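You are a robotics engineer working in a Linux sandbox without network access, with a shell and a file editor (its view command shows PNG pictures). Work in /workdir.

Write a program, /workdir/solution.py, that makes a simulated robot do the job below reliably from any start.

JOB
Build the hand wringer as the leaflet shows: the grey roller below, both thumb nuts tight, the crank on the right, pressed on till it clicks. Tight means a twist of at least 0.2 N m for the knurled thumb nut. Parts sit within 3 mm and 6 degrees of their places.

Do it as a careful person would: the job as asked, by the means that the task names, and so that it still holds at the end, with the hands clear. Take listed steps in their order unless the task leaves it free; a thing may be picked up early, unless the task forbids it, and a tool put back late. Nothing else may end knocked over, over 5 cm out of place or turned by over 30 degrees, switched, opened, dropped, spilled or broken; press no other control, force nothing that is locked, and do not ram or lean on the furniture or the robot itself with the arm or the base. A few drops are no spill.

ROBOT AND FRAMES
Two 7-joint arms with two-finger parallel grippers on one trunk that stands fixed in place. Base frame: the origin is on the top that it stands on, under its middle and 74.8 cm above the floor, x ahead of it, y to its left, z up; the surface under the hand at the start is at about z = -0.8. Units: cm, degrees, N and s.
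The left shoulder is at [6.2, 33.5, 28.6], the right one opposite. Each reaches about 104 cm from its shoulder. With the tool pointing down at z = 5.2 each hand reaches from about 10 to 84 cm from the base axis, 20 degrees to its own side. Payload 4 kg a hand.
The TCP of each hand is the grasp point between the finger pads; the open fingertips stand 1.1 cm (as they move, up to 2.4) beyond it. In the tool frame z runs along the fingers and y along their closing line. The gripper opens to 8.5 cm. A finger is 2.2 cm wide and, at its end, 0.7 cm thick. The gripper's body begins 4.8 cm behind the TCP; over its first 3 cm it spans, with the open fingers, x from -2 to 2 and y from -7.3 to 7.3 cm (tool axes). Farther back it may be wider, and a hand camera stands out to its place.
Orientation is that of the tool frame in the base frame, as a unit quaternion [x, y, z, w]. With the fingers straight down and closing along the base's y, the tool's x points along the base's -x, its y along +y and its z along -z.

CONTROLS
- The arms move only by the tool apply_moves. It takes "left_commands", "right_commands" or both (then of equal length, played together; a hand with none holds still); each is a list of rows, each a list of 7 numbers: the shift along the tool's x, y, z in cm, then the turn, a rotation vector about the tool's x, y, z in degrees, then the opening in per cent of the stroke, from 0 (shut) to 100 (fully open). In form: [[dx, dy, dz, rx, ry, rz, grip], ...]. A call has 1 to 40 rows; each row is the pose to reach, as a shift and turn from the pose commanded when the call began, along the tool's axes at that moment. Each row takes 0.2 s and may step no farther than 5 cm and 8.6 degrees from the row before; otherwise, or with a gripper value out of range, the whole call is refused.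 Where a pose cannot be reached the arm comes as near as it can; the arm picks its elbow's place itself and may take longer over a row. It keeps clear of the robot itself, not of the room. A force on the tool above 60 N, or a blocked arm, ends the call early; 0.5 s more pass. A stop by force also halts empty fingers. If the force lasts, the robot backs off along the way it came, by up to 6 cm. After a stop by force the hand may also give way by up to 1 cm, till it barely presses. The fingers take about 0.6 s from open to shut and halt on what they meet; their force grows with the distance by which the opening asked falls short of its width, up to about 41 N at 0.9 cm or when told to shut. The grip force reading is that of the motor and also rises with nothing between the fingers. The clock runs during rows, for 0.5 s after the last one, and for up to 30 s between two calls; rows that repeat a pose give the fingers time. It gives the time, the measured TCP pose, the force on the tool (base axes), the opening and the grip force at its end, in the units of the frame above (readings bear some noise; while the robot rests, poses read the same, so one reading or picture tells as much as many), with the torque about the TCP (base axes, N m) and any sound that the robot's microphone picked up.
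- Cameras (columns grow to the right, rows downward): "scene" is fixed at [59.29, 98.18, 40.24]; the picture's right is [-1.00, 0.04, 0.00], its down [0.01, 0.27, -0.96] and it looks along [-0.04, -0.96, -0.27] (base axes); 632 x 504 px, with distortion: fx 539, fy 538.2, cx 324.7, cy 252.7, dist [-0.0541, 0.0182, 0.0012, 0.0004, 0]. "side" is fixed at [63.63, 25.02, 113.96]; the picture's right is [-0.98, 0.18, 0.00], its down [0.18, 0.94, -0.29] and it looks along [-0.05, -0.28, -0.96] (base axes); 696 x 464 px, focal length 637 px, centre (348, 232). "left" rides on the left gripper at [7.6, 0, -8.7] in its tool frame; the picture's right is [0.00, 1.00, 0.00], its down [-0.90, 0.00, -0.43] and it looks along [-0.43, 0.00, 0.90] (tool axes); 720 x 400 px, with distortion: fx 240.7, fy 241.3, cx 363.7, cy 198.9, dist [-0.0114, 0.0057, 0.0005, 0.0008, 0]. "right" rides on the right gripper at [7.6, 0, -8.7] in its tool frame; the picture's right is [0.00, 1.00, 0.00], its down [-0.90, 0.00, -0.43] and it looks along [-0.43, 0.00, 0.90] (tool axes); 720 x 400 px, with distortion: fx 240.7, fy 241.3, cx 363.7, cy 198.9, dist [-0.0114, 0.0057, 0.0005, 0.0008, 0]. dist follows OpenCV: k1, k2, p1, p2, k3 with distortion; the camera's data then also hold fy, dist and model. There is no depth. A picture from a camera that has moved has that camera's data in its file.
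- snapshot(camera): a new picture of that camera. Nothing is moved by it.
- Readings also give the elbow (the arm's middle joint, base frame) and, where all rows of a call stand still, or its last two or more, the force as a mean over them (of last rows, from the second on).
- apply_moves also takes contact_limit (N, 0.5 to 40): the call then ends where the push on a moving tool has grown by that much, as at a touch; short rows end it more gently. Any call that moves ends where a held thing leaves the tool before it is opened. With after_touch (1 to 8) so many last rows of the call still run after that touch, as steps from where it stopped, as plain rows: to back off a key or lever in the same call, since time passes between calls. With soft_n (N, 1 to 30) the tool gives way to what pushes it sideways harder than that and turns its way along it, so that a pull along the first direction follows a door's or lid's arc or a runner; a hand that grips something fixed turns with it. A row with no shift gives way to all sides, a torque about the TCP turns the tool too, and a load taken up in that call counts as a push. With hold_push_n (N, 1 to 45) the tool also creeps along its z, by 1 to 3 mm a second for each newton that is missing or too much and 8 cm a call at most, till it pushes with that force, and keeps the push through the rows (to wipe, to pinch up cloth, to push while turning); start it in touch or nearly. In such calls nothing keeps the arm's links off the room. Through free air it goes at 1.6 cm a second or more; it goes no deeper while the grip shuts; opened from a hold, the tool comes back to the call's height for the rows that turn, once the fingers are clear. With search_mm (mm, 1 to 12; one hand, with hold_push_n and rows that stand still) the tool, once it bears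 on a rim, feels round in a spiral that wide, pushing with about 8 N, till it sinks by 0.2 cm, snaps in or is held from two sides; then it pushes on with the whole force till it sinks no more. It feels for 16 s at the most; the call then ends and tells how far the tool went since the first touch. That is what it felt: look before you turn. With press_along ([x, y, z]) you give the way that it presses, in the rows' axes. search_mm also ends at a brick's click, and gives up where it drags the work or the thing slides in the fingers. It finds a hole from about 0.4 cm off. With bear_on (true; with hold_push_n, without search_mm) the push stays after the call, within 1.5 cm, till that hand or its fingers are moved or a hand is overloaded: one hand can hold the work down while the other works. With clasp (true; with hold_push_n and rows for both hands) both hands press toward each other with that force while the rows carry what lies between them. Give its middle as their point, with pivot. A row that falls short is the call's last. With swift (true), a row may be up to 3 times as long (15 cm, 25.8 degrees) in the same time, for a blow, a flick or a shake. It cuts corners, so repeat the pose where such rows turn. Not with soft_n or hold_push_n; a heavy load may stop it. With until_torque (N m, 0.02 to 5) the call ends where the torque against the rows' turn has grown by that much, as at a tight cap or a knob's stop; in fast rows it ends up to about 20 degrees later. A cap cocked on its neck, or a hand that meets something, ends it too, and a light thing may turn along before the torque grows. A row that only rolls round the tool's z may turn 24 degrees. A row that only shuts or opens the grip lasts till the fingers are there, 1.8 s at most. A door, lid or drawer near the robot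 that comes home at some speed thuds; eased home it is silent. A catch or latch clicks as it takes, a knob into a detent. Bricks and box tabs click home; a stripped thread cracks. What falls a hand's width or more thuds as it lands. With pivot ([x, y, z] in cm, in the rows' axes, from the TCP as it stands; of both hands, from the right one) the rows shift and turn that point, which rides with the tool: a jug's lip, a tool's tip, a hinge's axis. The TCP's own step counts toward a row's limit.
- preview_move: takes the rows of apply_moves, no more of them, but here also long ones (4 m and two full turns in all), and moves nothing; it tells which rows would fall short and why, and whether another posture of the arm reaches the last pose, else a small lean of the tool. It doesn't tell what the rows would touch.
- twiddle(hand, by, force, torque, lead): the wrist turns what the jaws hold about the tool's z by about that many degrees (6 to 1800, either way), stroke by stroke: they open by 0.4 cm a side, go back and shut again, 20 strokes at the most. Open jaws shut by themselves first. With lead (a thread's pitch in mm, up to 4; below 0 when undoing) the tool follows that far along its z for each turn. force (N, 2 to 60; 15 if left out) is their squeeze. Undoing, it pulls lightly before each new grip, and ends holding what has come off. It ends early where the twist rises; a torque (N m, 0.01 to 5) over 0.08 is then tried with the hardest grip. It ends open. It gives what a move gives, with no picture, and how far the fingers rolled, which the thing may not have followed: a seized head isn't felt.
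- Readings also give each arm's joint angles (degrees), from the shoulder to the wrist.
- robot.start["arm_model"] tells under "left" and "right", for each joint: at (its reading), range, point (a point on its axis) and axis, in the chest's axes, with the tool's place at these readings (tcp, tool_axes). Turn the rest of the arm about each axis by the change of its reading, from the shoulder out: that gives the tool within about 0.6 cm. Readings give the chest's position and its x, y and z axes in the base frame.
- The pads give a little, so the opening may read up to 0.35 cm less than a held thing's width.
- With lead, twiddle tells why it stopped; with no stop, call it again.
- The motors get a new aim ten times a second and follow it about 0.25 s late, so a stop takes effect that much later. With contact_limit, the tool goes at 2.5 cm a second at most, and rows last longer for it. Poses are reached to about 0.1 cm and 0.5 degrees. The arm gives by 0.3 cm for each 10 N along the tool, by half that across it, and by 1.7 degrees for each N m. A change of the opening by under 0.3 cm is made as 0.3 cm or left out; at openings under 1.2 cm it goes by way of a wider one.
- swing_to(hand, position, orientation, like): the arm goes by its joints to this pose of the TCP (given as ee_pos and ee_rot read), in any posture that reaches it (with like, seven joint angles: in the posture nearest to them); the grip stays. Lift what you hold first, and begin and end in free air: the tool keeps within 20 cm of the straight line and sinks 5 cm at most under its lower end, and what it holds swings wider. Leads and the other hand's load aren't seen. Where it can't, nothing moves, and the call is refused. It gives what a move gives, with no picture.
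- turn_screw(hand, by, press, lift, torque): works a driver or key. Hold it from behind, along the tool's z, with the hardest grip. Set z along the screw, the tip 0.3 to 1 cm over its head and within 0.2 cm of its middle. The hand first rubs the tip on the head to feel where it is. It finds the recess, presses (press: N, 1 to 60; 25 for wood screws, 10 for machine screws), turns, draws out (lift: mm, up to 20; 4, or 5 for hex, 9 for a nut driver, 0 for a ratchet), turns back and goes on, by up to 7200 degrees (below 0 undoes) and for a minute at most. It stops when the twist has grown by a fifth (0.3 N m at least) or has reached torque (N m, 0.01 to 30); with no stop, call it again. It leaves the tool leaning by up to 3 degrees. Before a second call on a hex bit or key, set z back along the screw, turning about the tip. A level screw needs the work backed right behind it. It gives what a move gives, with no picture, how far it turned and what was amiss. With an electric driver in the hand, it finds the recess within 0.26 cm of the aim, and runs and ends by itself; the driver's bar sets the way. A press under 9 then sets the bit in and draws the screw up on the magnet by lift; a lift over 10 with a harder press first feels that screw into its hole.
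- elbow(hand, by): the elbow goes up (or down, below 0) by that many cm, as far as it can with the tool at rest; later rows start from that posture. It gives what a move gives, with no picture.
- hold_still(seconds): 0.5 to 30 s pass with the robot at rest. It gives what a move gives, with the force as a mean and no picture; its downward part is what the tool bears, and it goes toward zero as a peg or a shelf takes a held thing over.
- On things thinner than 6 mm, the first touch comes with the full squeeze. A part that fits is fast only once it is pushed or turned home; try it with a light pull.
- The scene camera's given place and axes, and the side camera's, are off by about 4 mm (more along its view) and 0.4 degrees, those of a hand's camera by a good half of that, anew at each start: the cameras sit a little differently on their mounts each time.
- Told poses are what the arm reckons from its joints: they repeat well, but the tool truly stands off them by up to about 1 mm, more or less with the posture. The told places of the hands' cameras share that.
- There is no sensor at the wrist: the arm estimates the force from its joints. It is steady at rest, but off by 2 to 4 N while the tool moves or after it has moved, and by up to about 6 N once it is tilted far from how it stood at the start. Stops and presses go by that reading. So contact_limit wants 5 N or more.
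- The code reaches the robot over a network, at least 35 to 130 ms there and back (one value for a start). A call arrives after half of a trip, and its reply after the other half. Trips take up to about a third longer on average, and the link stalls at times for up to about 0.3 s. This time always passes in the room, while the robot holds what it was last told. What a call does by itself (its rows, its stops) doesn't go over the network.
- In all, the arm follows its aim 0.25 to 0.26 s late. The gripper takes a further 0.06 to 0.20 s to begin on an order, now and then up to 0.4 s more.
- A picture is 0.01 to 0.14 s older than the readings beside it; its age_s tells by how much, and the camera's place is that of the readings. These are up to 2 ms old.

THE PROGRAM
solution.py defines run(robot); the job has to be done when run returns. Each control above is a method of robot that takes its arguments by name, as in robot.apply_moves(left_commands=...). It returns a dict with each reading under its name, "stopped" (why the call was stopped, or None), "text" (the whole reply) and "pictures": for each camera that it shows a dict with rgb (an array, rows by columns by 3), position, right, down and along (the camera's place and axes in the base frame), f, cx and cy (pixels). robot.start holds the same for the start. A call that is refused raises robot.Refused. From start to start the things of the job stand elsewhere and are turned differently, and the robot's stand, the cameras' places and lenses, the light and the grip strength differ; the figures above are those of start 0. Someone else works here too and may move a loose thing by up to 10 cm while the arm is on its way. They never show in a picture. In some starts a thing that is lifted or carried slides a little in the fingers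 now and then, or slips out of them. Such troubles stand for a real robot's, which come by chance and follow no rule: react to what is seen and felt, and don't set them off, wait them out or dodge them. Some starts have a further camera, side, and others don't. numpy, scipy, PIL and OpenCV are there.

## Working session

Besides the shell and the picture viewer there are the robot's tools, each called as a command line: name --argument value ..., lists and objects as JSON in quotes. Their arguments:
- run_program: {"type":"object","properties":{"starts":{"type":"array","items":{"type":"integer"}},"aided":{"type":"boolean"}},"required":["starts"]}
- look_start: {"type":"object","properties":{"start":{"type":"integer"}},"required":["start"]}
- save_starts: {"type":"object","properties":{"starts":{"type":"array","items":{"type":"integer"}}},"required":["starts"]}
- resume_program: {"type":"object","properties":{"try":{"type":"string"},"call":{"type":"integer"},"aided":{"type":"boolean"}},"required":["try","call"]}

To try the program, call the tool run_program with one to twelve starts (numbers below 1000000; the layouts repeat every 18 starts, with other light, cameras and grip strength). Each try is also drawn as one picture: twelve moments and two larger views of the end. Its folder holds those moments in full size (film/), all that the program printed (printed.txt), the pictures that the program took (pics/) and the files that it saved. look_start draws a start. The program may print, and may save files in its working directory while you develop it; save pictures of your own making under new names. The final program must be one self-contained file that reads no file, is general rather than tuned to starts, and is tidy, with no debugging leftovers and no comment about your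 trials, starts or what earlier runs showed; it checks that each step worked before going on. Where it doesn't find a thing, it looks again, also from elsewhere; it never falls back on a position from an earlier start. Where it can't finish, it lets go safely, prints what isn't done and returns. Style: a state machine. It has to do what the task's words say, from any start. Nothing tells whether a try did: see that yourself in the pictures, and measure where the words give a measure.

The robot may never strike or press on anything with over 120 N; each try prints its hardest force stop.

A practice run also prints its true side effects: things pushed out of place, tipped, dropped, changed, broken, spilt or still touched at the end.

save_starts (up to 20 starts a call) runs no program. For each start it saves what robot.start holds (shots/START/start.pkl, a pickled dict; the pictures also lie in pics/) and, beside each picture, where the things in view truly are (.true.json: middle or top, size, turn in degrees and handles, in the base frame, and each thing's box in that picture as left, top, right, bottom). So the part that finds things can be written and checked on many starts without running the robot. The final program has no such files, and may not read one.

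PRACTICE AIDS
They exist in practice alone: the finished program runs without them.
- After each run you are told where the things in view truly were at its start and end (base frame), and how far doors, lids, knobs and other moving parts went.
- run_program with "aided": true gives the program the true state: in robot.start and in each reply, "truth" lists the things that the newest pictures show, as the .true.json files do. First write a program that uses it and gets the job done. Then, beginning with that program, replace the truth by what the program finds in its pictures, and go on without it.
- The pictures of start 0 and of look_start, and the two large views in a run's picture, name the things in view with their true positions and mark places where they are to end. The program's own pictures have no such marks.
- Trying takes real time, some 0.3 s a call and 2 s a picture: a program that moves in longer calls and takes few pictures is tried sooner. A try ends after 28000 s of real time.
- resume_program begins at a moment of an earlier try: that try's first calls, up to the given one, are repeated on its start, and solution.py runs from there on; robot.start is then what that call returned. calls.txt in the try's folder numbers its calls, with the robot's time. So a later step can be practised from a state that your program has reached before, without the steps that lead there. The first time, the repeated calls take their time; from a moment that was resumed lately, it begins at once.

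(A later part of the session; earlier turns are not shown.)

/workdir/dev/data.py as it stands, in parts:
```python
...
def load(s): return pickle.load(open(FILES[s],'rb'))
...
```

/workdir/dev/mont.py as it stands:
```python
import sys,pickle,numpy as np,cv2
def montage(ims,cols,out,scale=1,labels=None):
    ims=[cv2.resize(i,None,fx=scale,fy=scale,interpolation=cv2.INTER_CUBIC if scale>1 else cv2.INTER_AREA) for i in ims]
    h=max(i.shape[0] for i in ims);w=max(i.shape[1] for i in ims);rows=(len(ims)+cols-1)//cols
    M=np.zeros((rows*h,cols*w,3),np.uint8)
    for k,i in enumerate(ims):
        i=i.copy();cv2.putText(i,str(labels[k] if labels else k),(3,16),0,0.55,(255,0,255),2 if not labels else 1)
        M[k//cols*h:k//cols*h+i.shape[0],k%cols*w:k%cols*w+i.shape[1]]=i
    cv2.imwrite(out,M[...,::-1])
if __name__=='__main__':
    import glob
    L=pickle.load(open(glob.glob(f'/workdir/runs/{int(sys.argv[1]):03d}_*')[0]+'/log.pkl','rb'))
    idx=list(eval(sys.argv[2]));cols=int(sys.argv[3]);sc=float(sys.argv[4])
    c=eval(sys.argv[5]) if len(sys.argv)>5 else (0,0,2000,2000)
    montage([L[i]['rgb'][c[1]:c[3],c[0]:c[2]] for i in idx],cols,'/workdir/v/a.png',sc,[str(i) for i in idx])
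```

View /workdir/runs/061_start248/film.png

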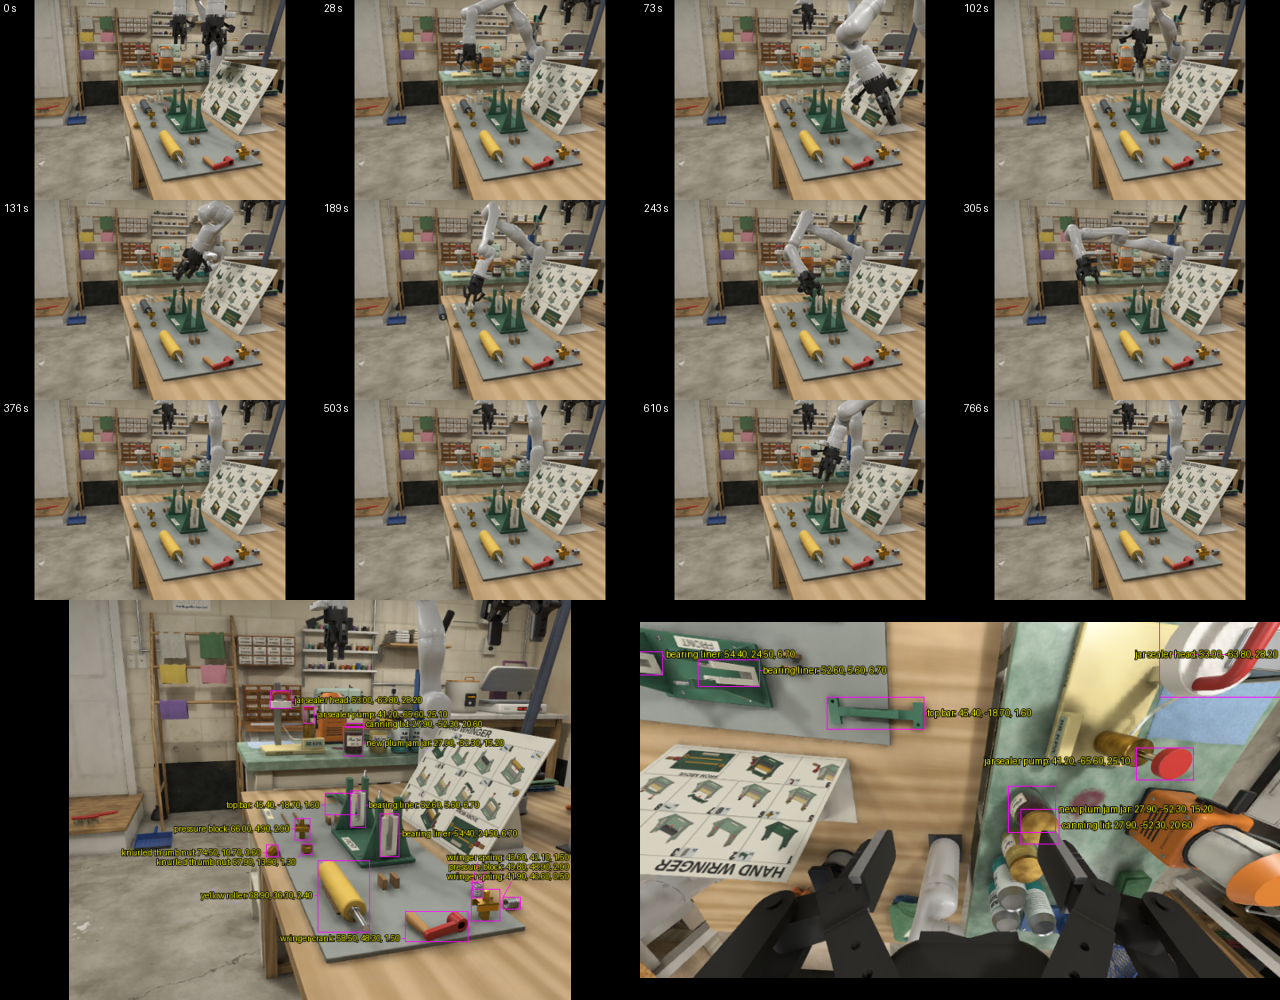

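```bash
cd /workdir && cat src/58_scout.py
```

```text
# ---------------------------------------------------------------- getting about and looking round

class Scout:
    """Takes one arm at a time through the scene, with the other out of the way, and picks places to look from."""

    def __init__(self, scene, arms, planner):
        self.scene, self.arms, self.planner = scene, arms, planner
        self.samples = {hand: arms.view(hand, arms.robot.start["pictures"][hand]) for hand in HANDS}
        self.shunned = Obstacles()

    def shun(self, thing):
        """Keeps the hands off where a part was last believed to be, and off where it may have got to."""
        x, y, _ = carry(inverse(self.scene.board.pose), thing.middle)
        half_sizes = (11, 11, min(2 * thing.shape.radius, TALLEST_PART))
        self.shunned = Obstacles([thing], [(self.scene.board.pose @ shift(x, y), half_sizes)])

    def obstacles(self, hand):
        return Obstacles(self.scene.things(), self.scene.ground() + self.scene.unexplored(), self.arms.body(other(hand)))

    def go(self, hand, goal, opening=None, load=NO_SPHERES, then=()):
        """Travels to a tool pose; one that cannot be reached is avoided from then on."""
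        on_tool = np.vstack([hand_spheres(width) for width in (self.arms.opening(hand), opening) if width is not None])
        try:
            self.arms.travel(hand, goal, (self.obstacles(hand), self.shunned), np.vstack([on_tool, load]), then, opening)
        except Setback:
            self.planner.failures.append((hand, then[0] if then else goal))
            raise

    def rest(self, hand):
        if not self._is_resting(hand):
            self.go(hand, AT_REST[hand])

    def _is_resting(self, hand):
        return apart(self.arms.tool(hand), AT_REST[hand])[0] < 2

    def survey(self):
        """Pictures of the whole board and the table round it."""
        board = self.scene.board.pose
        self.shunned = Obstacles(boxes=[(board, (52, 25, TALLEST_PART))])
        points = carry(board, lattice(np.arange(-50, 45, 4), np.arange(-20, 24, 4), (1,)))
        tools = [board @ shift(x, y, z) @ turn("z", yaw) @ DOWN @ turn("y", tilt) for x, y, z, yaw, tilt
                 in lattice(np.arange(-40, 41, 10), (-14, -4, 6), (19, 26), np.arange(0, 360, 45), (0, 18))]
        wanted = np.ones(len(points))
        return [view for hand in HANDS for view in self._look_over(hand, np.array(tools), points, wanted, 4, 32)]

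    def inspect(self, centre, radius, along=None):
        """Close pictures of what lies round a point, from several sides or roughly along an axis."""
        ring = lathe("z", [(0, radius), (0, radius / 2), (2, 0)], centre, sides=8)
        tools = np.array([shift(*centre) @ turn("z", yaw) @ DOWN @ turn("y", tilt) @ shift(-3, 0, -back) for yaw, tilt, back
                          in lattice(np.arange(0, 360, 20), (-30, -10, 10, 30, 50), radius / 2 + np.array([8, 12, 20]))])
        if along is not None:
            eyes = np.array([carry(tool, self.arms.mounts["left"]) for tool in tools])
            tools = tools[np.abs(unit(eyes - centre) @ along) > 0.55]
        hand = max(HANDS, key=lambda hand: (self.planner.strain(hand, tools) < 2.5).sum()
                   * (1 if self._is_resting(hand) else 1.6))
        return self._look_over(hand, tools, ring, np.ones(len(ring)), 2 if radius < 6 else 4, 22)

    def _look_over(self, hand, tools, points, wanted, count, near):
        """Takes each picture from where it shows the most of the points that are still wanted."""
        self.rest(other(hand))
        sample, views = self.samples[hand], []
        costs = self.planner.strain(hand, tools) + self.arms.random.uniform(0, 0.5, len(tools))
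        usable = costs < 3
        for obstacles in (self.obstacles(hand), self.shunned):
            usable[usable] = obstacles.tool_clearance(tools[usable], hand_spheres(FULL_OPENING)) > 2
        tools, costs = tools[usable], costs[usable]
        postures = self.arms.kinematics[hand].postures(tools)[0][:, 0]
        eyes = np.array([sample.moved_to(tool).pose[:3, 3] for tool in tools])

        def shown(index, things=()):
            sharpness = np.minimum(1, (near / np.linalg.norm(points - eyes[index], axis=1)) ** 2)
            return in_sight(sample.moved_to(tools[index]), points, things) * sharpness

        gains = np.array([shown(index) for index in range(len(tools))])
        for _ in range(min(count + 3, len(tools))):
            effort = 0.02 * costs + np.abs(postures - self.arms.joints(hand)).max(axis=1) / 2500
            leading = np.argsort(effort - gains @ wanted / wanted.sum())[:25]
            gains[leading] = [shown(index, self.scene.things()) for index in leading]
            index = leading[(effort - gains @ wanted / wanted.sum())[leading].argmin()]
            costs[np.linalg.norm(eyes - eyes[index], axis=1) < 12] += 10
            try:
                self.go(hand, tools[index], FULL_OPENING)
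            except Setback as setback:
                print(f"looking from elsewhere: {setback}")
                continue
            wanted *= 1 - 0.6 * gains[index]
            views.append(self.arms.view(hand))
            if len(views) == count:
                break
        if not views:
            raise Setback(f"the {hand} arm found no place to look from")
        return views
```

```bash
cd /workdir && sed -n 1,330p src/60_builder.py
```

```text
# ---------------------------------------------------------------- the state machine

class Builder:
    """Each state is a method that does one step, checks it and returns the next state."""

    PATIENCE = 16
    TOUCH = 8.0
    STIFFNESS = 20.0

    def __init__(self, robot):
        self.arms = Arms(robot)
        self.scene = Scene([self.arms.kinematics[hand].shoulder for hand in HANDS])
        self.planner = Planner(self.scene, self.arms)
        self.scout = Scout(self.scene, self.arms, self.planner)
        self.first_views = [self.arms.view(camera, robot.start["pictures"][camera]) for camera in (*HANDS, "scene")]
        self.seat = SEATS[0]
        self.transfer = self.in_hand = self.sought = self.wound_back = None
        self.setbacks = self.attempts = self.surveys = 0
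        self.backed = self.clicked = self.tight = False

    def run(self):
        state = self.find_frame
        while state:
            try:
                state = state()
            except TROUBLES as setback:
                print(f"{self.seat.name}: {setback}")
                self.setbacks += 1
                state = self.recover if self.setbacks < self.PATIENCE else self.give_up

    # ---- finding things

    def find_frame(self):
        if self.scene.find_frame(self.first_views):
            return self.first_survey
        self.setbacks += 3
        return self.look_elsewhere if self.setbacks < self.PATIENCE else self.give_up

    def look_elsewhere(self):
        self.first_views = []
        for hand, side in zip(HANDS, (1, -1)):
            x, y, yaw = self.arms.random.uniform((38, 18, -70), (55, 30, 70))
            obstacles = Obstacles(self.scene.fixed, [(np.eye(4), (200, 200, 27))], self.arms.body(other(hand)))
            self.arms.travel(hand, shift(x, side * y, 34) @ turn("z", yaw) @ DOWN, [obstacles], hand_spheres(FULL_OPENING))
        self.first_views = [self.arms.view(camera) for camera in (*HANDS, "scene")]
        return self.find_frame

    def first_survey(self):
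        """Looks over the board, and tunes the cameras' colours and mounts to what is known of it."""
        views = self.scout.survey()
        every = views + self.first_views
        for camera in (*HANDS, "scene"):
            self.arms.gains[camera] = 128 / self.scene.board_colour([view for view in every if view.camera == camera])
        for view in every:
            view.balance(self.arms.gains[view.camera])
        calibrate([self.scene.frame, self.scene.board], [v for v in every if v.camera in HANDS], self.arms.corrections)
        self.scene.find_fixtures(every)
        self.scene.find_parts(views, thorough=False)
        self.surveys += 1
        return self.choose

    def survey(self):
        views = self.scout.survey()
        if not (self.scene.follow_frame(views) or self.scene.find_frame(views)):
            raise Setback("the frame is not to be seen")
        self.scene.loose = []
        self.scene.find_parts(views)
        self.surveys += 1
        if not (any(thing.kind == self.seat.kind for thing in self.scene.loose) or self._found_at_seat()):
            self.scene.phantoms, self.setbacks = [], self.setbacks + 2
            raise Setback("it is not to be seen")
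        return self.choose

    def inspect(self):
        """Looks closely where a part was last believed to be: first at that place, then round it."""
        thing, scene = self.sought, self.scene
        self.scout.shun(thing)
        x, y, z = carry(inverse(scene.frame.pose), thing.middle)
        if abs(x) < 16 and abs(y) < 6 and z > 2.5 and thing.kind == self.seat.kind and self._found_at_seat():
            self.sought = None
            return self.choose
        centre, views = carry(scene.frame.pose, (x, y, 1.5)), []
        for radius in (5, 14):
            views += self.scout.inspect(centre, radius)
            known = list(scene.loose)
            scene.find_parts(views, centre, radius + thing.shape.radius)
            for found in [found for found in scene.loose if found not in known]:
                again = found.kind == thing.kind and np.linalg.norm(found.middle - thing.middle) < 0.4
                if found.score < FOUND and not again:
                    scene.loose.remove(found)
                found.score = max(found.score, SURE)
            if any(found.kind == thing.kind and found not in known for found in scene.loose):
                break
        else:
            scene.phantoms.append(thing)
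        self.sought = None
        return self.choose

    def _found_at_seat(self):
        views = self.scout.inspect(carry(self.scene.frame.pose, (self.seat.position[0], 0, 11)), 5)
        self.scene.follow_frame(views)
        thing = self.scene.find_at_seat(self.seat, views)
        if thing.score < FOUND:
            return False
        thing.score = SURE
        if self._is_home(thing):
            self._done(thing)
        else:
            self.scene.loose.append(thing)
        return True

    def _is_home(self, thing):
        """Whether a part that is seen at its seat needs nothing more; a picture cannot tell that of a nut."""
        if thing.kind == "crank":
            hangs = abs(self._crank_angle(thing.pose)) < min(2 + self.setbacks, 5)
            return self.clicked and hangs and thing.score > LIKELY and self._on_its_way(thing.pose)
        return thing.kind != "nut" and self.scene.is_seated(self.seat, thing)

    def next_step(self):
        if len(self.scene.fitted) == len(SEATS):
            return self.finish
        self.seat, self.setbacks = SEATS[len(self.scene.fitted)], 0
        return self.choose

    def choose(self):
        """Plans how to go on with the leaflet's present step, once every part has been seen well enough."""
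        scene, self.scout.shunned = self.scene, Obstacles()
        if self.seat in scene.fitted:
            return self.check_slot if self.seat.kind == "liner" else self.next_step
        if self.setbacks >= self.PATIENCE:
            return self.give_up
        doubtful = [thing for thing in scene.loose if thing.score < SURE]
        if doubtful:
            return self._lose(doubtful[0])
        parts = [thing for thing in scene.loose if thing.kind == self.seat.kind]
        if not parts or (scene.missing() and self.surveys < 2):
            return self.survey
        parts = [thing for thing in parts if self._on_its_way(thing.pose)] or parts
        self.clicked = self.clicked and self._on_its_way(parts[0].pose)
        if self.clicked:
            self.transfer = self.planner.turning(parts[0], -self._crank_angle(parts[0].pose))
        else:
            self.transfer = self.planner.plan_any(parts, self.seat)
        self.setbacks += 0.5
        return self.drag if np.isinf(self.transfer.cost) else self.approach

    def drag(self):
        """No grasp fits the part where it lies: draws it out into the open under the fingertips."""
        self._lose(self.transfer.thing)
        hand, first, last = self.planner.dragging(self.transfer.thing)
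        self.transfer = self.transfer._replace(hand=hand)
        self.scout.rest(other(hand))
        self.scout.go(hand, shift(z=2) @ first, 0, then=[first, last])
        self.arms.move(hand, shift(z=-0.5) @ first, step=0.15, contact_limit=5)
        pressing = shift(z=-0.25) @ self.arms.tool(hand)
        self.arms.move(hand, pressing, last @ inverse(first) @ pressing, step=0.2, contact_limit=2.5 * self.TOUCH)
        self._shift_hand(hand, 2 * UP)
        raise Setback("it lay where no hand could take it")

    def _lose(self, thing):
        self.scene.loose = [known for known in self.scene.loose if known is not thing]
        self.sought, self.in_hand = thing, None
        return self.inspect

    def _on_its_way(self, place):
        out, aside, askew = self.scene.misfit(self.seat, place)
        return -0.5 < out < entry_distance(self.seat) - 0.1 and aside < 0.4 and askew < 14

    # ---- picking up

    def approach(self):
        """Goes to stand off the part and looks whether, and just where, it still lies."""
        _, hand, thing, grasp, start, goal, _ = self.transfer
        tool = start @ grasp.tool
        onward = self.scene.frame.pose @ goal @ grasp.tool if self.clicked else shift(z=3) @ tool
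        self.scout.rest(other(hand))
        self.scout.go(hand, tool @ shift(z=-Planner.STAND_OFF), self._widest_opening(tool), then=[tool, onward])
        steps = np.linspace(-1, 1, 15)
        seen = search(thing.kind, [self.arms.view(hand)], self.scene.things(thing), [start], lattice(steps, steps, (0,)),
                      (0.5, 0.5, 0.05, 2, 2, 10), slack=2)
        if seen.score < LIKELY:
            return self._lose(thing)
        distance, angle = apart(seen.pose, start)
        thing.pose = seen.pose
        return self.grip if distance < 0.45 and angle < 8 else self.choose

    def _widest_opening(self, tool):
        around = Obstacles(self.scene.things(self.transfer.thing), self.scene.ground())
        openings = self.transfer.grasp.pinch.width + np.arange(2.0, FINGER_PLAY - 0.1, -0.3)
        gaps = [around.tool_clearance([tool, tool @ shift(z=-2)], hand_spheres(opening), 0.4).min() for opening in openings]
        return openings[np.argmax(gaps)]

    def grip(self):
        _, hand, thing, grasp, _, _, fitting = self.transfer
        tool = thing.pose @ grasp.tool
        way_in = line(self.arms.tool(hand), [tool @ shift(z=-4.5), tool @ shift(z=-1)])
        self.arms.play(hand, way_in + line(way_in[-1], [tool], 0.25), contact_limit=self.TOUCH)
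        x, y, z = (inverse(self.arms.tool(hand)) @ tool)[:3, 3]
        if np.linalg.norm([x, y, z]) < 0.35:
            self.arms.set_fingers(hand, 0)
        self._lose(thing)
        if not self._holding():
            self.planner.failures.append((hand, tool))
            raise Setback("the fingers did not close on it as expected")
        self.in_hand, self.sought, self.attempts = shift(x, 0, z) @ inverse(grasp.tool), None, 0
        if self.clicked:
            return self.turn_down
        if not (fitting and self._on_its_way(thing.pose)):
            return self.lift
        goals = [place @ twin for place in seated_poses(self.seat) for twin in twins(thing.kind)]
        nearest = min(goals, key=lambda goal: apart(self.scene.frame.pose @ goal, thing.pose)[1])
        self.transfer = self.transfer._replace(goal=nearest)
        return self.back_up if thing.kind == "crank" else self.insert

    def _holding(self):
        hand, pinch = self.transfer.hand, self.transfer.grasp.pinch
        return self.arms.asked[hand] == 0 and abs(self.arms.opening(hand) - pinch.width) < (0.35 if pinch.fitting else 0.6)

    def _held(self):
        """The held part where it is now."""
        if not self._holding():
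            raise Setback("it slipped out of the fingers")
        self.transfer.thing.pose = self.arms.tool(self.transfer.hand) @ self.in_hand
        return self.transfer.thing

    def lift(self):
        self._draw_clear()
        return self.carry_over

    def _draw_clear(self):
        """Takes the held part straight out of the frame, or off the board."""
        hand, part = self.transfer.hand, self._held()
        x, y, z = carry(inverse(self.scene.frame.pose) @ part.pose, part.shape.corners).T
        out, aside, _ = self.scene.misfit(self.seat, part.pose)
        if aside < 1 and part.kind == "crank":
            self._shift_hand(hand, max(hover_distance(self.seat) - out, 0) * self._way_out())
        else:
            in_frame = ((np.abs(x) < 11.5) & (np.abs(y) < 3)).any()
            self._shift_hand(hand, max((STUD_TOP + 1.5 if in_frame else 6) - z.min(), 0) * UP)

    def _way_out(self):
        return self.scene.frame.pose[:3, :3] @ way_out(self.seat)

    def _shift_hand(self, hand, offset, **options):
        """Moves straight by the offset, or by as much of it as the arm reaches."""
        tool = self.arms.tool(hand)
        for share in (1, 0.75, 0.5, 0.25):
            tools = line(tool, [shift(*(min(share, 0.2) * offset)) @ tool, shift(*(share * offset)) @ tool], 2.0)
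            if self.arms.kinematics[hand].follow(self.arms.joints(hand), tools) is not None:
                break
        return self.arms.play(hand, tools, **options)

    # ---- carrying

    def _tool_at(self, out):
        """The tool pose that holds the part so far out of its goal."""
        if not self.transfer.fitting:
            return shift(z=out) @ self.transfer.goal @ inverse(self.in_hand)
        return shift(*(out * self._way_out())) @ self.scene.frame.pose @ self.transfer.goal @ inverse(self.in_hand)

    def _measure(self):
        """Fits the held part and the frame in one picture, so that the camera's own errors cancel."""
        hand, kind, (grasp, pinch) = self.transfer.hand, self._held().kind, self.transfer.grasp
        views, others = [self.arms.view(hand)], self.scene.things()
        axes = self.arms.tool(hand) @ shift(z=fingertip(pinch.width) - pinch.overlap)
        near, far = np.linspace(-0.2, 0.2, 9), np.linspace(-1.2, 1.2, 25)
        seen = search(kind, views, others, [self.arms.tool(hand) @ inverse(grasp)],
                      lattice(near, near / 2, (0,)) @ axes[:3, :3].T, (0.08, 0.05, 0.06, 0.5, 1.5, 0.5), axes, slack=1)
        slid = search(kind, views, others, axes @ lying("y", *range(-24, 25, 4)) @ inverse(axes) @ seen.pose,
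                      lattice(far, (0,), far) @ axes[:3, :3].T, (0.3, 0.03, 0.3, 0.5, 5, 0.5), axes)
        change = np.linalg.norm(slid.middle - seen.middle) + apart(slid.pose, seen.pose)[1] / 25
        if slid.score > seen.score + (0.1 if kind == "spring" else 0.04) * (1 + change):
            seen = slid
        self.in_hand = inverse(self.arms.tool(hand)) @ seen.pose
        if self.transfer.fitting and not self.scene.follow_frame(views, [seen]):
            self.scene.find_frame(views + [self.arms.view(camera) for camera in (other(hand), "scene")])
            raise Setback("the frame is not where it stood")

    def _has_slid(self):
        distance, angle = apart(inverse(self.in_hand), self.transfer.grasp.tool)
        return distance > 0.35 or angle > 6

    def carry_over(self):
        hand, fitting = self.transfer.hand, self.transfer.fitting
        self.scout.go(hand, self._tool_at(hover_distance(self.seat) if fitting else 3),
                      load=self._held().shape.spheres(self.in_hand), then=[self._tool_at(0)])
        self._measure()
        if self._has_slid():
            return self.replan
        if not fitting:
            return self.set_down
        return self.back_up if self.seat.kind == "crank" else self.align

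    def replan(self):
        """Plans anew for the part as it now sits in the fingers."""
        self.transfer = self.transfer._replace(grasp=self.transfer.grasp._replace(tool=inverse(self.in_hand)))
        transfer = self.planner.plan(self._held(), self.seat, self.transfer)
        if np.isinf(transfer.cost):
            return self.lay_down
        self.transfer, self.attempts = transfer, 0
        return self.carry_over

    def lay_down(self):
        """Lays the part on the board as well as it can be, held as it is."""
        hand, load = self.transfer.hand, self._held().shape.spheres(self.in_hand)
        tool = self.planner.laying(hand, load)
        self.scout.go(hand, shift(z=2) @ tool, load=load, then=[tool])
        self.transfer.thing.pose = tool @ self.in_hand
        self._free_hand()
        return self._lose(self.transfer.thing)

    def set_down(self):
        hand = self.transfer.hand
        way_down = line(self.arms.tool(hand), [self._tool_at(2), self._tool_at(0.5)])
        self.arms.play(hand, way_down + line(way_down[-1], [self._tool_at(-0.3)], 0.1), contact_limit=5)
        part = self._held()
        self._let_go(hand)
        steps = np.linspace(-0.6, 0.6, 9)
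        seen = search(part.kind, [self.arms.view(hand)], self.scene.things(), [self.transfer.goal], lattice(steps, steps, (0,)))
        if seen.score < FOUND:
            return self._lose(part)
        seen.score = SURE
        self.scene.loose.append(seen)
        return self.choose

    def _let_go(self, hand):
        self.in_hand = None
        self.arms.set_fingers(hand, self.arms.opening(hand) + FINGER_PLAY)
```

```bash
cd /workdir/dev && cat pm.py | head -30; python3 - <<'E'
import json,glob
for f in sorted(glob.glob('/workdir/runs/061_start248/pics/0*_right.json')):
    j=json.load(open(f)); print(f[-14:], {k:j[k] for k in j if k in('position','along','time','age_s')})
E
python3 pm.py 061_start248 3 0.7 056_right 059_right 062_right 068_right 072_right 076_right 085_right 088_right 092_right
```

```text
"""pm.py RUN cols scale name name ... -> v/a.png of pics"""
import sys,cv2
from mont import montage
r,cols,sc,*n=sys.argv[1:]
montage([cv2.imread(f'/workdir/runs/{r}/pics/{k}.png')[...,::-1] for k in n],int(cols),'/workdir/v/a.png',float(sc),n)
000_right.json {'position': [33.88, -20.02, 44.27], 'along': [0.4319, 0.001, -0.9019], 'age_s': 0.049}
015_right.json {'position': [54.86, 4.61, 37.73], 'along': [-0.1309, 0.0147, -0.9913], 'age_s': 0.05}
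018_right.json {'position': [56.51, -33.15, 28.82], 'along': [0.0395, 0.43, -0.9019], 'age_s': 0.036}
020_right.json {'position': [56.03, 27.93, 30.53], 'along': [-0.1022, -0.0839, -0.9912], 'age_s': 0.043}
023_right.json {'position': [65.8, 13.51, 30.63], 'along': [-0.1301, 0.0165, -0.9914], 'age_s': 0.046}
035_right.json {'position': [46.38, -16.36, 23.68], 'along': [0.428, -0.0349, -0.9032], 'age_s': 0.036}
042_right.json {'position': [60.06, 4.93, 35.49], 'along': [-0.4304, 0.0403, -0.9018], 'age_s': 0.05}
044_right.json {'position': [59.96, 4.83, 32.16], 'along': [-0.4302, 0.0402, -0.9019], 'age_s': 0.05}
049_right.json {'position': [59.59, 4.88, 25.73], 'along': [-0.4083, 0.0467, -0.9116], 'age_s': 0.02}
051_right.json {'position': [47.14, 3.56, 30.4], 'along': [0.0758, 0.0272, -0.9967], 'age_s': 0.026}
054_right.json {'position': [59.79, 2.84, 29.66], 'along': [-0.5477, 0.1974, -0.8131], 'age_s': 0.033}
056_right.json {'position': [54.77, -7.65, 24.24], 'along': [-0.144, 0.8126, -0.5648], 'age_s': 0.033}
059_right.json {'position': [45.8, 17.41, 24.16], 'along': [0.4135, -0.7126, -0.5668], 'age_s': 0.036}
062_right.json {'position': [55.74, -24.27, 17.67], 'along': [0.0927, -0.4206, -0.9025], 'age_s': 0.036}
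068_right.json {'position': [59.78, -6.55, 15.54], 'along': [-0.2465, -0.349, -0.9041], 'age_s': 0.026}
072_right.json {'position': [59.95, -6.45, 18.68], 'along': [-0.2569, -0.3533, -0.8996], 'age_s': 0.04}
076_right.json {'position': [51.87, -17.69, 19.0], 'along': [0.1931, 0.2671, -0.9442], 'age_s': 0.05}
085_right.json {'position': [42.88, -11.64, 12.42], 'along': [0.084, 0.9402, -0.33], 'age_s': 0.033}
088_right.json {'position': [44.21, 0.14, 19.02], 'along': [0.0077, -0.0036, -1.0], 'age_s': 0.023}
092_right.json {'position': [45.28, -2.34, 21.19], 'along': [0.0081, -0.0053, -0.9999], 'age_s': 0.03}
095_right.json {'position': [52.32, -17.67, 8.36], 'along': [-0.3978, 0.8555, -0.3316], 'age_s': 0.033}
```

View /workdir/v/a.png

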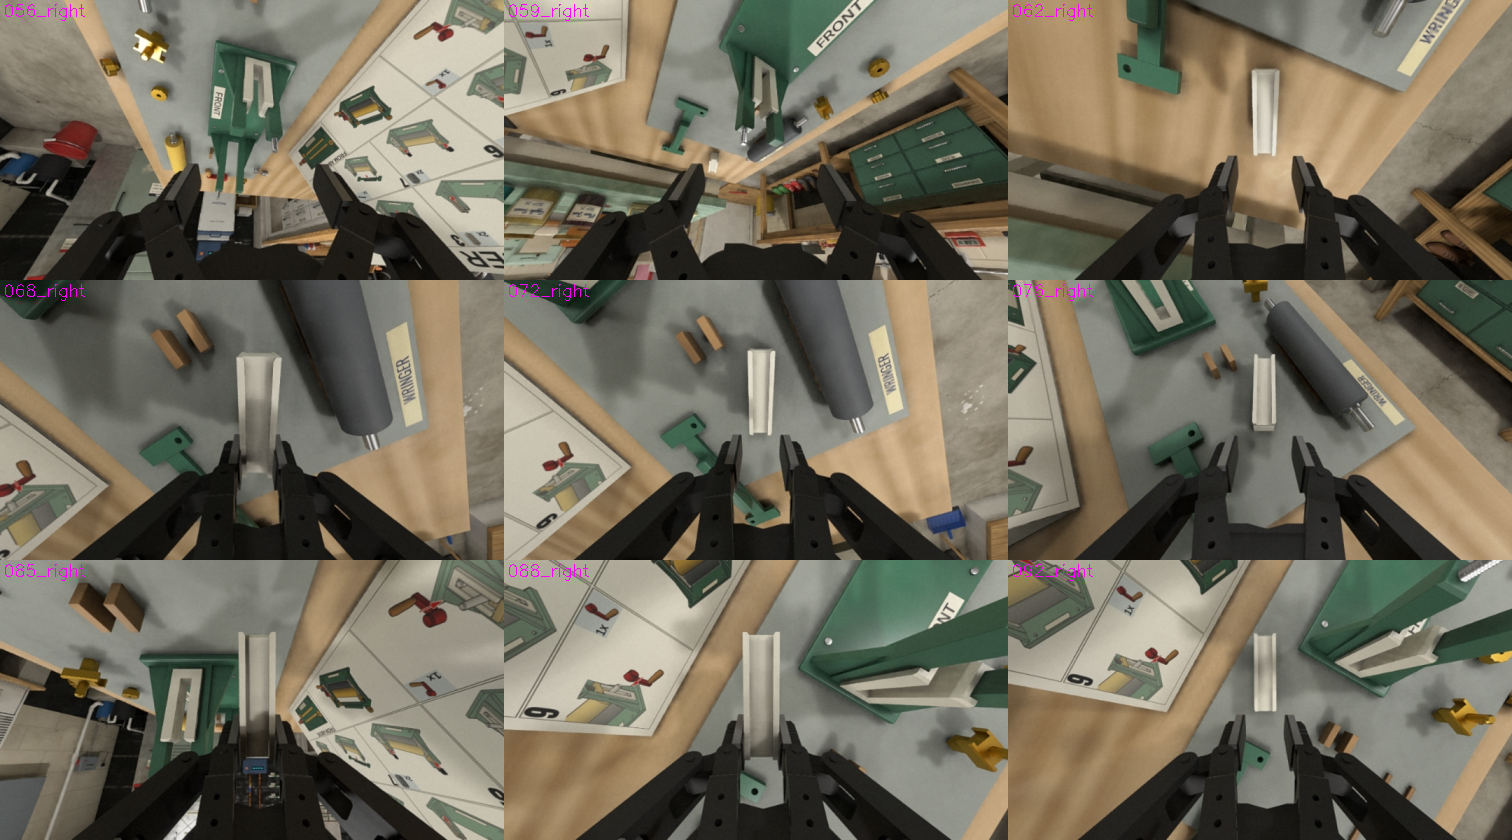

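View /workdir/runs/061_start248/film/05_189s.png

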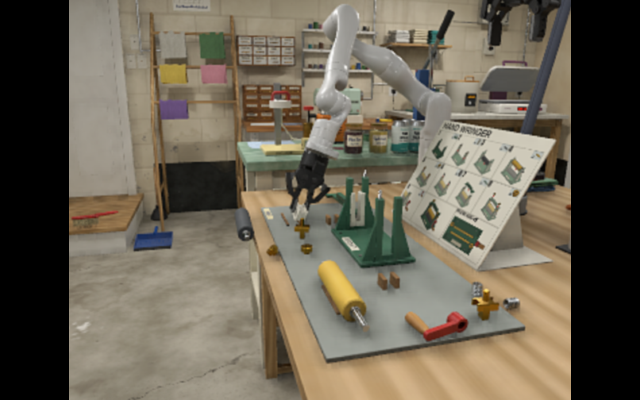

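```bash
cd /workdir && cp solution.py dev/build_ctx9_b.py && cat > solution.py <<'E'
def run(robot):
    print(robot.start["text"])
    for c in ("scene","right"):
        robot.snapshot(camera=c)
E
```

```text
(no output)
```

resume_program --try "061_start248" --call 62

```text
start 248: the program ran to its end; ended at 188 s after 2 calls; force stops 0; side effects: pb liner1 is still touched; picture: runs/062_start248/film.png
truly, at the start (base frame, cm): bearing liner middle [53.9, -17.1, 4.5], turned 85.0 degrees; pressure block middle [66.0, 4.9, 2.9], turned -115.0 degrees; wringer spring middle [41.9, 46.6, 0.5], turned -97.0 degrees; bearing liner middle [56.6, -28.9, 1.2], turned -166.0 degrees; pressure block middle [49.8, 48.9, 2.9], turned -103.0 degrees; wringer spring middle [45.6, 42.1, 1.5], turned -101.0 degrees; grey roller middle [64.6, -9.5, 2.4], turned -5.0 degrees; yellow roller middle [68.9, 36.3, 2.4], turned -5.0 degrees; top bar middle [45.4, -18.7, 1.6], turned -93.0 degrees; knurled thumb nut middle [74.5, 10.7, 0.6], turned 92.0 degrees; knurled thumb nut middle [67.9, 13.9, 1.3], turned -95.0 degrees; wringer crank middle [58.5, 48.3, 1.5], turned 3.0 degrees; hand wringer leaflet middle [26.7, 12.6, 12.8], turned 85.0 degrees; wringer frame middle [53.4, 15.1, 8.3], turned 85.0 degrees; wringer board middle [57.4, 14.7, 1.0], turned 85.0 degrees; canning lid middle [27.9, -52.3, 20.6], turned 165.0 degrees
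truly, at the end (base frame, cm): bearing liner middle [52.5, 5.6, 6.7], turned -95.0 degrees; pressure block middle [66.0, 4.9, 2.9], turned -115.0 degrees; wringer spring middle [41.9, 46.6, 0.5], turned -97.0 degrees; bearing liner middle [57.0, -10.3, 8.3], turned 144.0 degrees; pressure block middle [49.8, 48.9, 2.9], turned -103.0 degrees; wringer spring middle [45.6, 42.1, 1.5], turned -101.0 degrees; grey roller middle [64.6, -9.5, 2.4], turned -5.0 degrees; yellow roller middle [68.9, 36.3, 2.4], turned -5.0 degrees; top bar middle [45.4, -18.7, 1.6], turned -93.0 degrees; knurled thumb nut middle [74.5, 10.7, 0.6], turned 92.0 degrees; knurled thumb nut middle [67.9, 13.9, 1.3], turned -95.0 degrees; wringer crank middle [58.5, 48.3, 1.5], turned 3.0 degrees; wringer frame middle [53.4, 15.1, 8.3], turned 85.0 degrees; wringer board middle [57.4, 14.7, 1.0], turned 85.0 degrees; hand wringer leaflet middle [26.7, 12.6, 12.8], turned 85.0 degrees
truly, parts that move: jar sealer head slides from 0 (shut) to 36 (open) mm: 0.2 at the start, 0.2 to 0.2 on the way, 0.2 at the end; jar sealer pump slides from 0 (shut) to 40 (open) mm: -0 at the start, -0 to -0 on the way, -0 at the end
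time: 187.3
left_ee_pos: [40.89, 38.94, 43.92]
left_ee_rot: [1.0, -0.001, 0.001, -0.002]
left_force: [0.0, 0.5, -0.6]
left_torque: [-0.27, 0.01, 0.14]
left_opening: 8.52
left_grip_force: 0.0
left_joint angles: [5.5, 5.5, 17.5, 76.6, -1.5, 98.0, 11.9]
left_elbow: [10.21, 33.19, 70.41]
right_ee_pos: [54.57, -13.68, 9.32]
right_ee_rot: [0.817, 0.419, 0.351, -0.183]
right_force: [-0.2, -0.5, -1.8]
right_torque: [-0.01, -0.03, 0.08]
right_opening: 2.28
right_grip_force: 38.1
right_joint angles: [-40.7, 67.3, -68.9, 122.8, 124.2, 21.8, -56.6]
right_elbow: [34.6, -58.92, 45.4]
right joints allow a turn about the tool's z of: [150.0, -290.0]
chest position: [0.0, 0.0, 28.56]
chest axes: [[1.0, 0.0, 0.0], [0.0, 1.0, 0.0], [0.0, 0.0, 1.0]]
```

resume_program --try "061_start248" --call 63

```text
start 248: the program ran to its end; ended at 190 s after 2 calls; force stops 1, the hardest at 70 N; side effects: pb low roller on the floor; pb wringer board is still touched; pb liner1 is still touched; picture: runs/063_start248/film.png
truly, at the start (base frame, cm): bearing liner middle [53.9, -17.1, 4.5], turned 85.0 degrees; pressure block middle [66.0, 4.9, 2.9], turned -115.0 degrees; wringer spring middle [41.9, 46.6, 0.5], turned -97.0 degrees; bearing liner middle [56.6, -28.9, 1.2], turned -166.0 degrees; pressure block middle [49.8, 48.9, 2.9], turned -103.0 degrees; wringer spring middle [45.6, 42.1, 1.5], turned -101.0 degrees; grey roller middle [64.6, -9.5, 2.4], turned -5.0 degrees; yellow roller middle [68.9, 36.3, 2.4], turned -5.0 degrees; top bar middle [45.4, -18.7, 1.6], turned -93.0 degrees; knurled thumb nut middle [74.5, 10.7, 0.6], turned 92.0 degrees; knurled thumb nut middle [67.9, 13.9, 1.3], turned -95.0 degrees; wringer crank middle [58.5, 48.3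, 1.5], turned 3.0 degrees; hand wringer leaflet middle [26.7, 12.6, 12.8], turned 85.0 degrees; wringer frame middle [53.4, 15.1, 8.3], turned 85.0 degrees; wringer board middle [57.4, 14.7, 1.0], turned 85.0 degrees; canning lid middle [27.9, -52.3, 20.6], turned 165.0 degrees
truly, at the end (base frame, cm): bearing liner middle [52.6, 5.6, 6.7], turned -95.0 degrees; pressure block middle [66.0, 4.9, 2.9], turned -115.0 degrees; wringer spring middle [41.9, 46.6, 0.5], turned -97.0 degrees; bearing liner middle [62.4, -8.7, 2.5], turned 169.0 degrees; pressure block middle [49.8, 48.9, 2.9], turned -103.0 degrees; wringer spring middle [45.6, 42.1, 1.5], turned -101.0 degrees; grey roller middle [87.9, -11.2, -69.3], turned -18.0 degrees; yellow roller middle [68.9, 36.3, 2.4], turned -5.0 degrees; top bar middle [45.4, -18.7, 1.6], turned -93.0 degrees; knurled thumb nut middle [74.5, 10.7, 0.6], turned 92.0 degrees; knurled thumb nut middle [67.9, 13.9, 1.3], turned -95.0 degrees; wringer crank middle [58.5, 48.3, 1.5], turned 3.0 degrees; wringer board middle [57.4, 14.7, 1.0], turned 85.0 degrees; wringer frame middle [53.4, 15.1, 8.3], turned 85.0 degrees; hand wringer leaflet middle [26.7, 12.6, 12.8], turned 85.0 degrees
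time: 189.2
left_ee_pos: [40.87, 38.97, 43.93]
left_ee_rot: [1.0, -0.001, 0.001, -0.002]
left_force: [-0.3, 0.5, 0.1]
left_torque: [-0.21, -0.02, 0.17]
left_opening: 8.52
left_grip_force: 0.0
left_joint angles: [5.4, 5.4, 17.5, 76.7, -1.5, 98.0, 11.9]
left_elbow: [10.21, 33.19, 70.51]
right_ee_pos: [61.44, -11.77, 3.56]
right_ee_rot: [0.729, 0.635, 0.255, 0.033]
right_force: [-1.8, -1.5, -2.0]
right_torque: [0.02, -0.22, 0.16]
right_opening: 2.31
right_grip_force: 38.1
right_joint angles: [-9.0, 53.6, -39.9, 106.0, 97.3, 19.4, -19.8]
right_elbow: [39.1, -38.92, 53.9]
right joints allow a turn about the tool's z of: [160.0, -280.0]
chest position: [0.01, 0.0, 28.56]
chest axes: [[1.0, 0.0001, 0.0], [-0.0001, 1.0, 0.0], [0.0, 0.0, 1.0]]
stops so far: 1, the hardest at 70 N
stopped in row 7 (right hand): the force on the tool passed its limit at 70 N (the readings are from after the stop); the commanded pose is now the measured one
```

```bash
cd /workdir && cp dev/build_ctx9_b.py solution.py && grep -n "class Obstacles" -A48 src/*.py | cut -d- -f3- | cut -c1-140; grep -n "def things" -A62 src/40_scene.py | cut -c1-140; cat dev/st.py
```

```text
src/10_kin.py:128:class Obstacles:
    """Things, boxes (a pose and half sizes) and spheres that a moving arm has to keep clear of."""

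    def __init__(self, things=(), boxes=(), spheres=()):
        self.boxes = [(inverse(t.pose @ shift(*t.shape.middle)), t.shape.high - t.shape.middle, 0.0, t.shape)
                      for t in things]
        self.boxes += [(inverse(place), np.asarray(half, float), 0.0, None) for place, half in boxes]
        self.boxes += [(shift(-x, -y, -z), np.zeros(3), radius, None) for x, y, z, radius in spheres]

    def clearance(self, centres, radii, enough=3.0):
        """The least gap, up to enough, for each set of spheres."""
        least = np.full(len(centres), float(enough))
        middles = centres.mean(axis=1)
        spread = (np.linalg.norm(centres - middles[:, None], axis=-1) + radii).max(axis=1)
        for into, half, rounding, shape in self.boxes:
            near = np.flatnonzero(self._gap(carry(into, middles), half) - rounding - spread < least)
            if len(near):
                local, sizes = carry(into, centres[near].reshape(-1, 3)), np.tile(radii, len(near)) + rounding
                gaps = self._gap(local, half) - sizes
                close = gaps < enough
                if shape is not None and close.any():
                    gaps[close] = shape.distances(local[close] + shape.middle) - sizes[close]
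                least[near] = np.minimum(least[near], gaps.reshape(len(near), -1).min(axis=1))
        return least

    def tool_clearance(self, tools, spheres, enough=3.0):
        tools = np.reshape(tools, (-1, 4, 4))
        return np.concatenate([
            self.clearance(spheres[:, :3] @ np.swapaxes(batch[:, :3, :3], 1, 2) + batch[:, None, :3, 3], spheres[:, 3], enough)
            for batch in np.array_split(tools, len(tools) // 400 + 1)])

    @staticmethod
    def _gap(points, half):
        x, y, z = (np.abs(points) - half).T
        outside = np.sqrt(np.maximum(x, 0) ** 2 + np.maximum(y, 0) ** 2 + np.maximum(z, 0) ** 2)
        return outside + np.minimum(np.maximum(np.maximum(x, y), z), 0)

15:    def things(self, without=None):
16-        fitted = [Thing(seat.kind, self.frame.pose @ place) for seat, place in self.fitted.items()]
17-        return [t for t in (self.frame, self.leaflet, *self.fixed, *fitted, *self.loose) if t not in (None, without)]
18-
19-    def ground(self):
20-        """The board and the table, as boxes."""
21-        return [(self.board.pose @ shift(z=-5), (*BOARD_HALF, 5)),
22-                (self.board.pose @ shift(z=-5 - BOARD_THICKNESS), (150, 150, 5))]
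23-
24-    def unexplored(self):
25-        """Boxes over the space that the cameras have not shown to be free."""
26-        boxes = [(self.board.pose @ shift(side * (beyond + 40)), (40, 150, height))
27-                 for side in (-1, 1) for beyond, height in ((57, 23), (66, 48))]
28-        boxes.append((self.board.pose @ shift(y=85), (150, 40, 21)))
29-        if self.leaflet is None:
30-            boxes.append((self.board.pose @ shift(0, 27, 11) @ turn("x", -30), (36, 5, 16)))
31-        return boxes
32-
33-    def find_frame(self, views):
34-        """Looks for the frame anywhere in front of the robot; returns whether it was found."""
35-        area = self.board or Thing("board", shift(52, 0, 0.4) @ turn("z", 90))
36-        known = [t for t in (self.leaflet, *self.fixed, *self.loose) if t is not None]
37-        steps, heights = np.linspace(-4.5, 4.5, 15), (0,) if self.board else (-0.8, 0, 0.8)
38-        frame = Thing("frame", area.pose)
39-        for spot in likely_spots("frame", views, known, area)[:2]:
40-            poses = area.pose @ shift(*spot) @ resting("frame", np.eye(4), np.arange(-90, 90, 5))
41-            frame = best(frame, search("frame", views, known, poses, lattice(steps, steps, heights), slack=2.5,
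42-                                       spread=LEVEL if self.board else (2, 2, 0.3, 0.02, 0.02, 20)))
43-        if frame.score > GLIMPSED:
44-            self.frame = frame
45-        return frame.score > GLIMPSED and self._find_front(views)
46-
47-    def _find_front(self, views):
48-        """Turns the frame's pose so that its FRONT label faces -y; returns whether the pictures show the label."""
49-        label, greens = lattice(np.linspace(-3, 3, 9), (-4.9, -4.5, -4.1), (0.95,)), []
50-        for place in (self.frame.pose, self.frame.pose @ turn("z", 180)):
51-            points = carry(place, label)
52-            seen = np.concatenate([view.look_up(view.paint("green"), view.project(points))
53-                                   [in_sight(view, points, [self.frame])] for view in views])
54-            greens.append((seen.sum() + 5) / (len(seen) + 10))
55-        if abs(greens[0] - greens[1]) < 0.3:
56-            return False
57-        self.frame.pose = self.frame.pose @ turn("z", 180 * np.argmin(greens))
58-        self.board = self.board or Thing("board", self.frame.pose @ inverse(FRAME_ON_BOARD))
59-        return True
60-
61-    def board_colour(self, views):
62-        points = carry(self.board.pose, lattice(np.arange(-35, 36), np.arange(-14, 15), (0,)))
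63-        colours = np.vstack([sample(view.raw, view.project(points[in_sight(view, points, [self.frame])]))
64-                             for view in views]) + 1.0
65-        red, _, blue = np.log(colours / colours[:, 1:2]).T
66-        return np.median(colours[np.argsort(np.hypot(red, blue + 0.06))[:len(colours) * 3 // 4]], axis=0)
67-
68-    def find_fixtures(self, views):
69-        """The wooden fittings of the board, and the leaflet behind it."""
70-        self.fixed += [Thing(kind, self.board.pose @ shift(x, y)) for kind, x, y in BOARD_FITTINGS]
71-        poses = [self.board.pose @ shift(x, y, -BOARD_THICKNESS) @ turn("z", yaw)
72-                 for x, y, yaw in lattice(np.arange(-18, 19, 6), (26, 32, 38), np.arange(-18, 19, 6))]
73-        middle = Thing("leaflet", poses[len(poses) // 2])
74-        facing = sorted(views, key=lambda view: -Outline(middle, view).share)[:4]
75-        steps = np.linspace(-3, 3, 9)
76-        leaflet = search("leaflet", facing, [self.frame], poses, lattice(steps, steps, (0,)), slack=4)
77-        if leaflet.score > 0.3:
from data import *
def builder(path):
    d=pickle.load(open(glob.glob('/workdir/runs/'+path)[0],'rb'));B=Builder(FakeRobot(d['start']))
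    B.arms.reading=d['reading'];B.arms.asked,B.arms.corrections,B.arms.gains=d['arms'];B.scene.__dict__.update(d['scene']);B.__dict__.update(d['b']);N={s.name:s for s in SEATS};B.seat=N[B.seat.name];B.scene.fitted={N[s.name]:p for s,p in B.scene.fitted.items()}
    pass
    return B
import json
def views_at(run,B,first,last):
    d=glob.glob('/workdir/runs/'+run)[0];calls=[int(l.split()[0]) for l in open(d+'/calls.txt') if 'snapshot' in l]
    fs=sorted((f for f in glob.glob(d+'/pics/*.png') if '/000_' not in f),key=lambda f:int(f.split('/')[-1].split('_')[0]));assert len(fs)==len(calls),(len(fs),len(calls));out=[]
    for n,f in zip(calls,fs):
        if first<=n<=last:
            j=json.load(open(f[:-4]+'.json'));j['rgb']=cv2.imread(f)[...,::-1].copy();h=f.split('_')[-1][:-4]
            st=B.arms.robot.start;p0=st['pictures'][h];cam=lambda p:pose(np.array([p['right'],p['down'],p['along']]).T,p['position'])
            j={**p0,**j};v=View(h,j,B.arms.corrections[h],B.arms.gains[h]);v.mask_gripper(cam(j)@inverse(cam(p0))@rtool(st,h),8.5);v.n=n;out.append(v)
    return out
```

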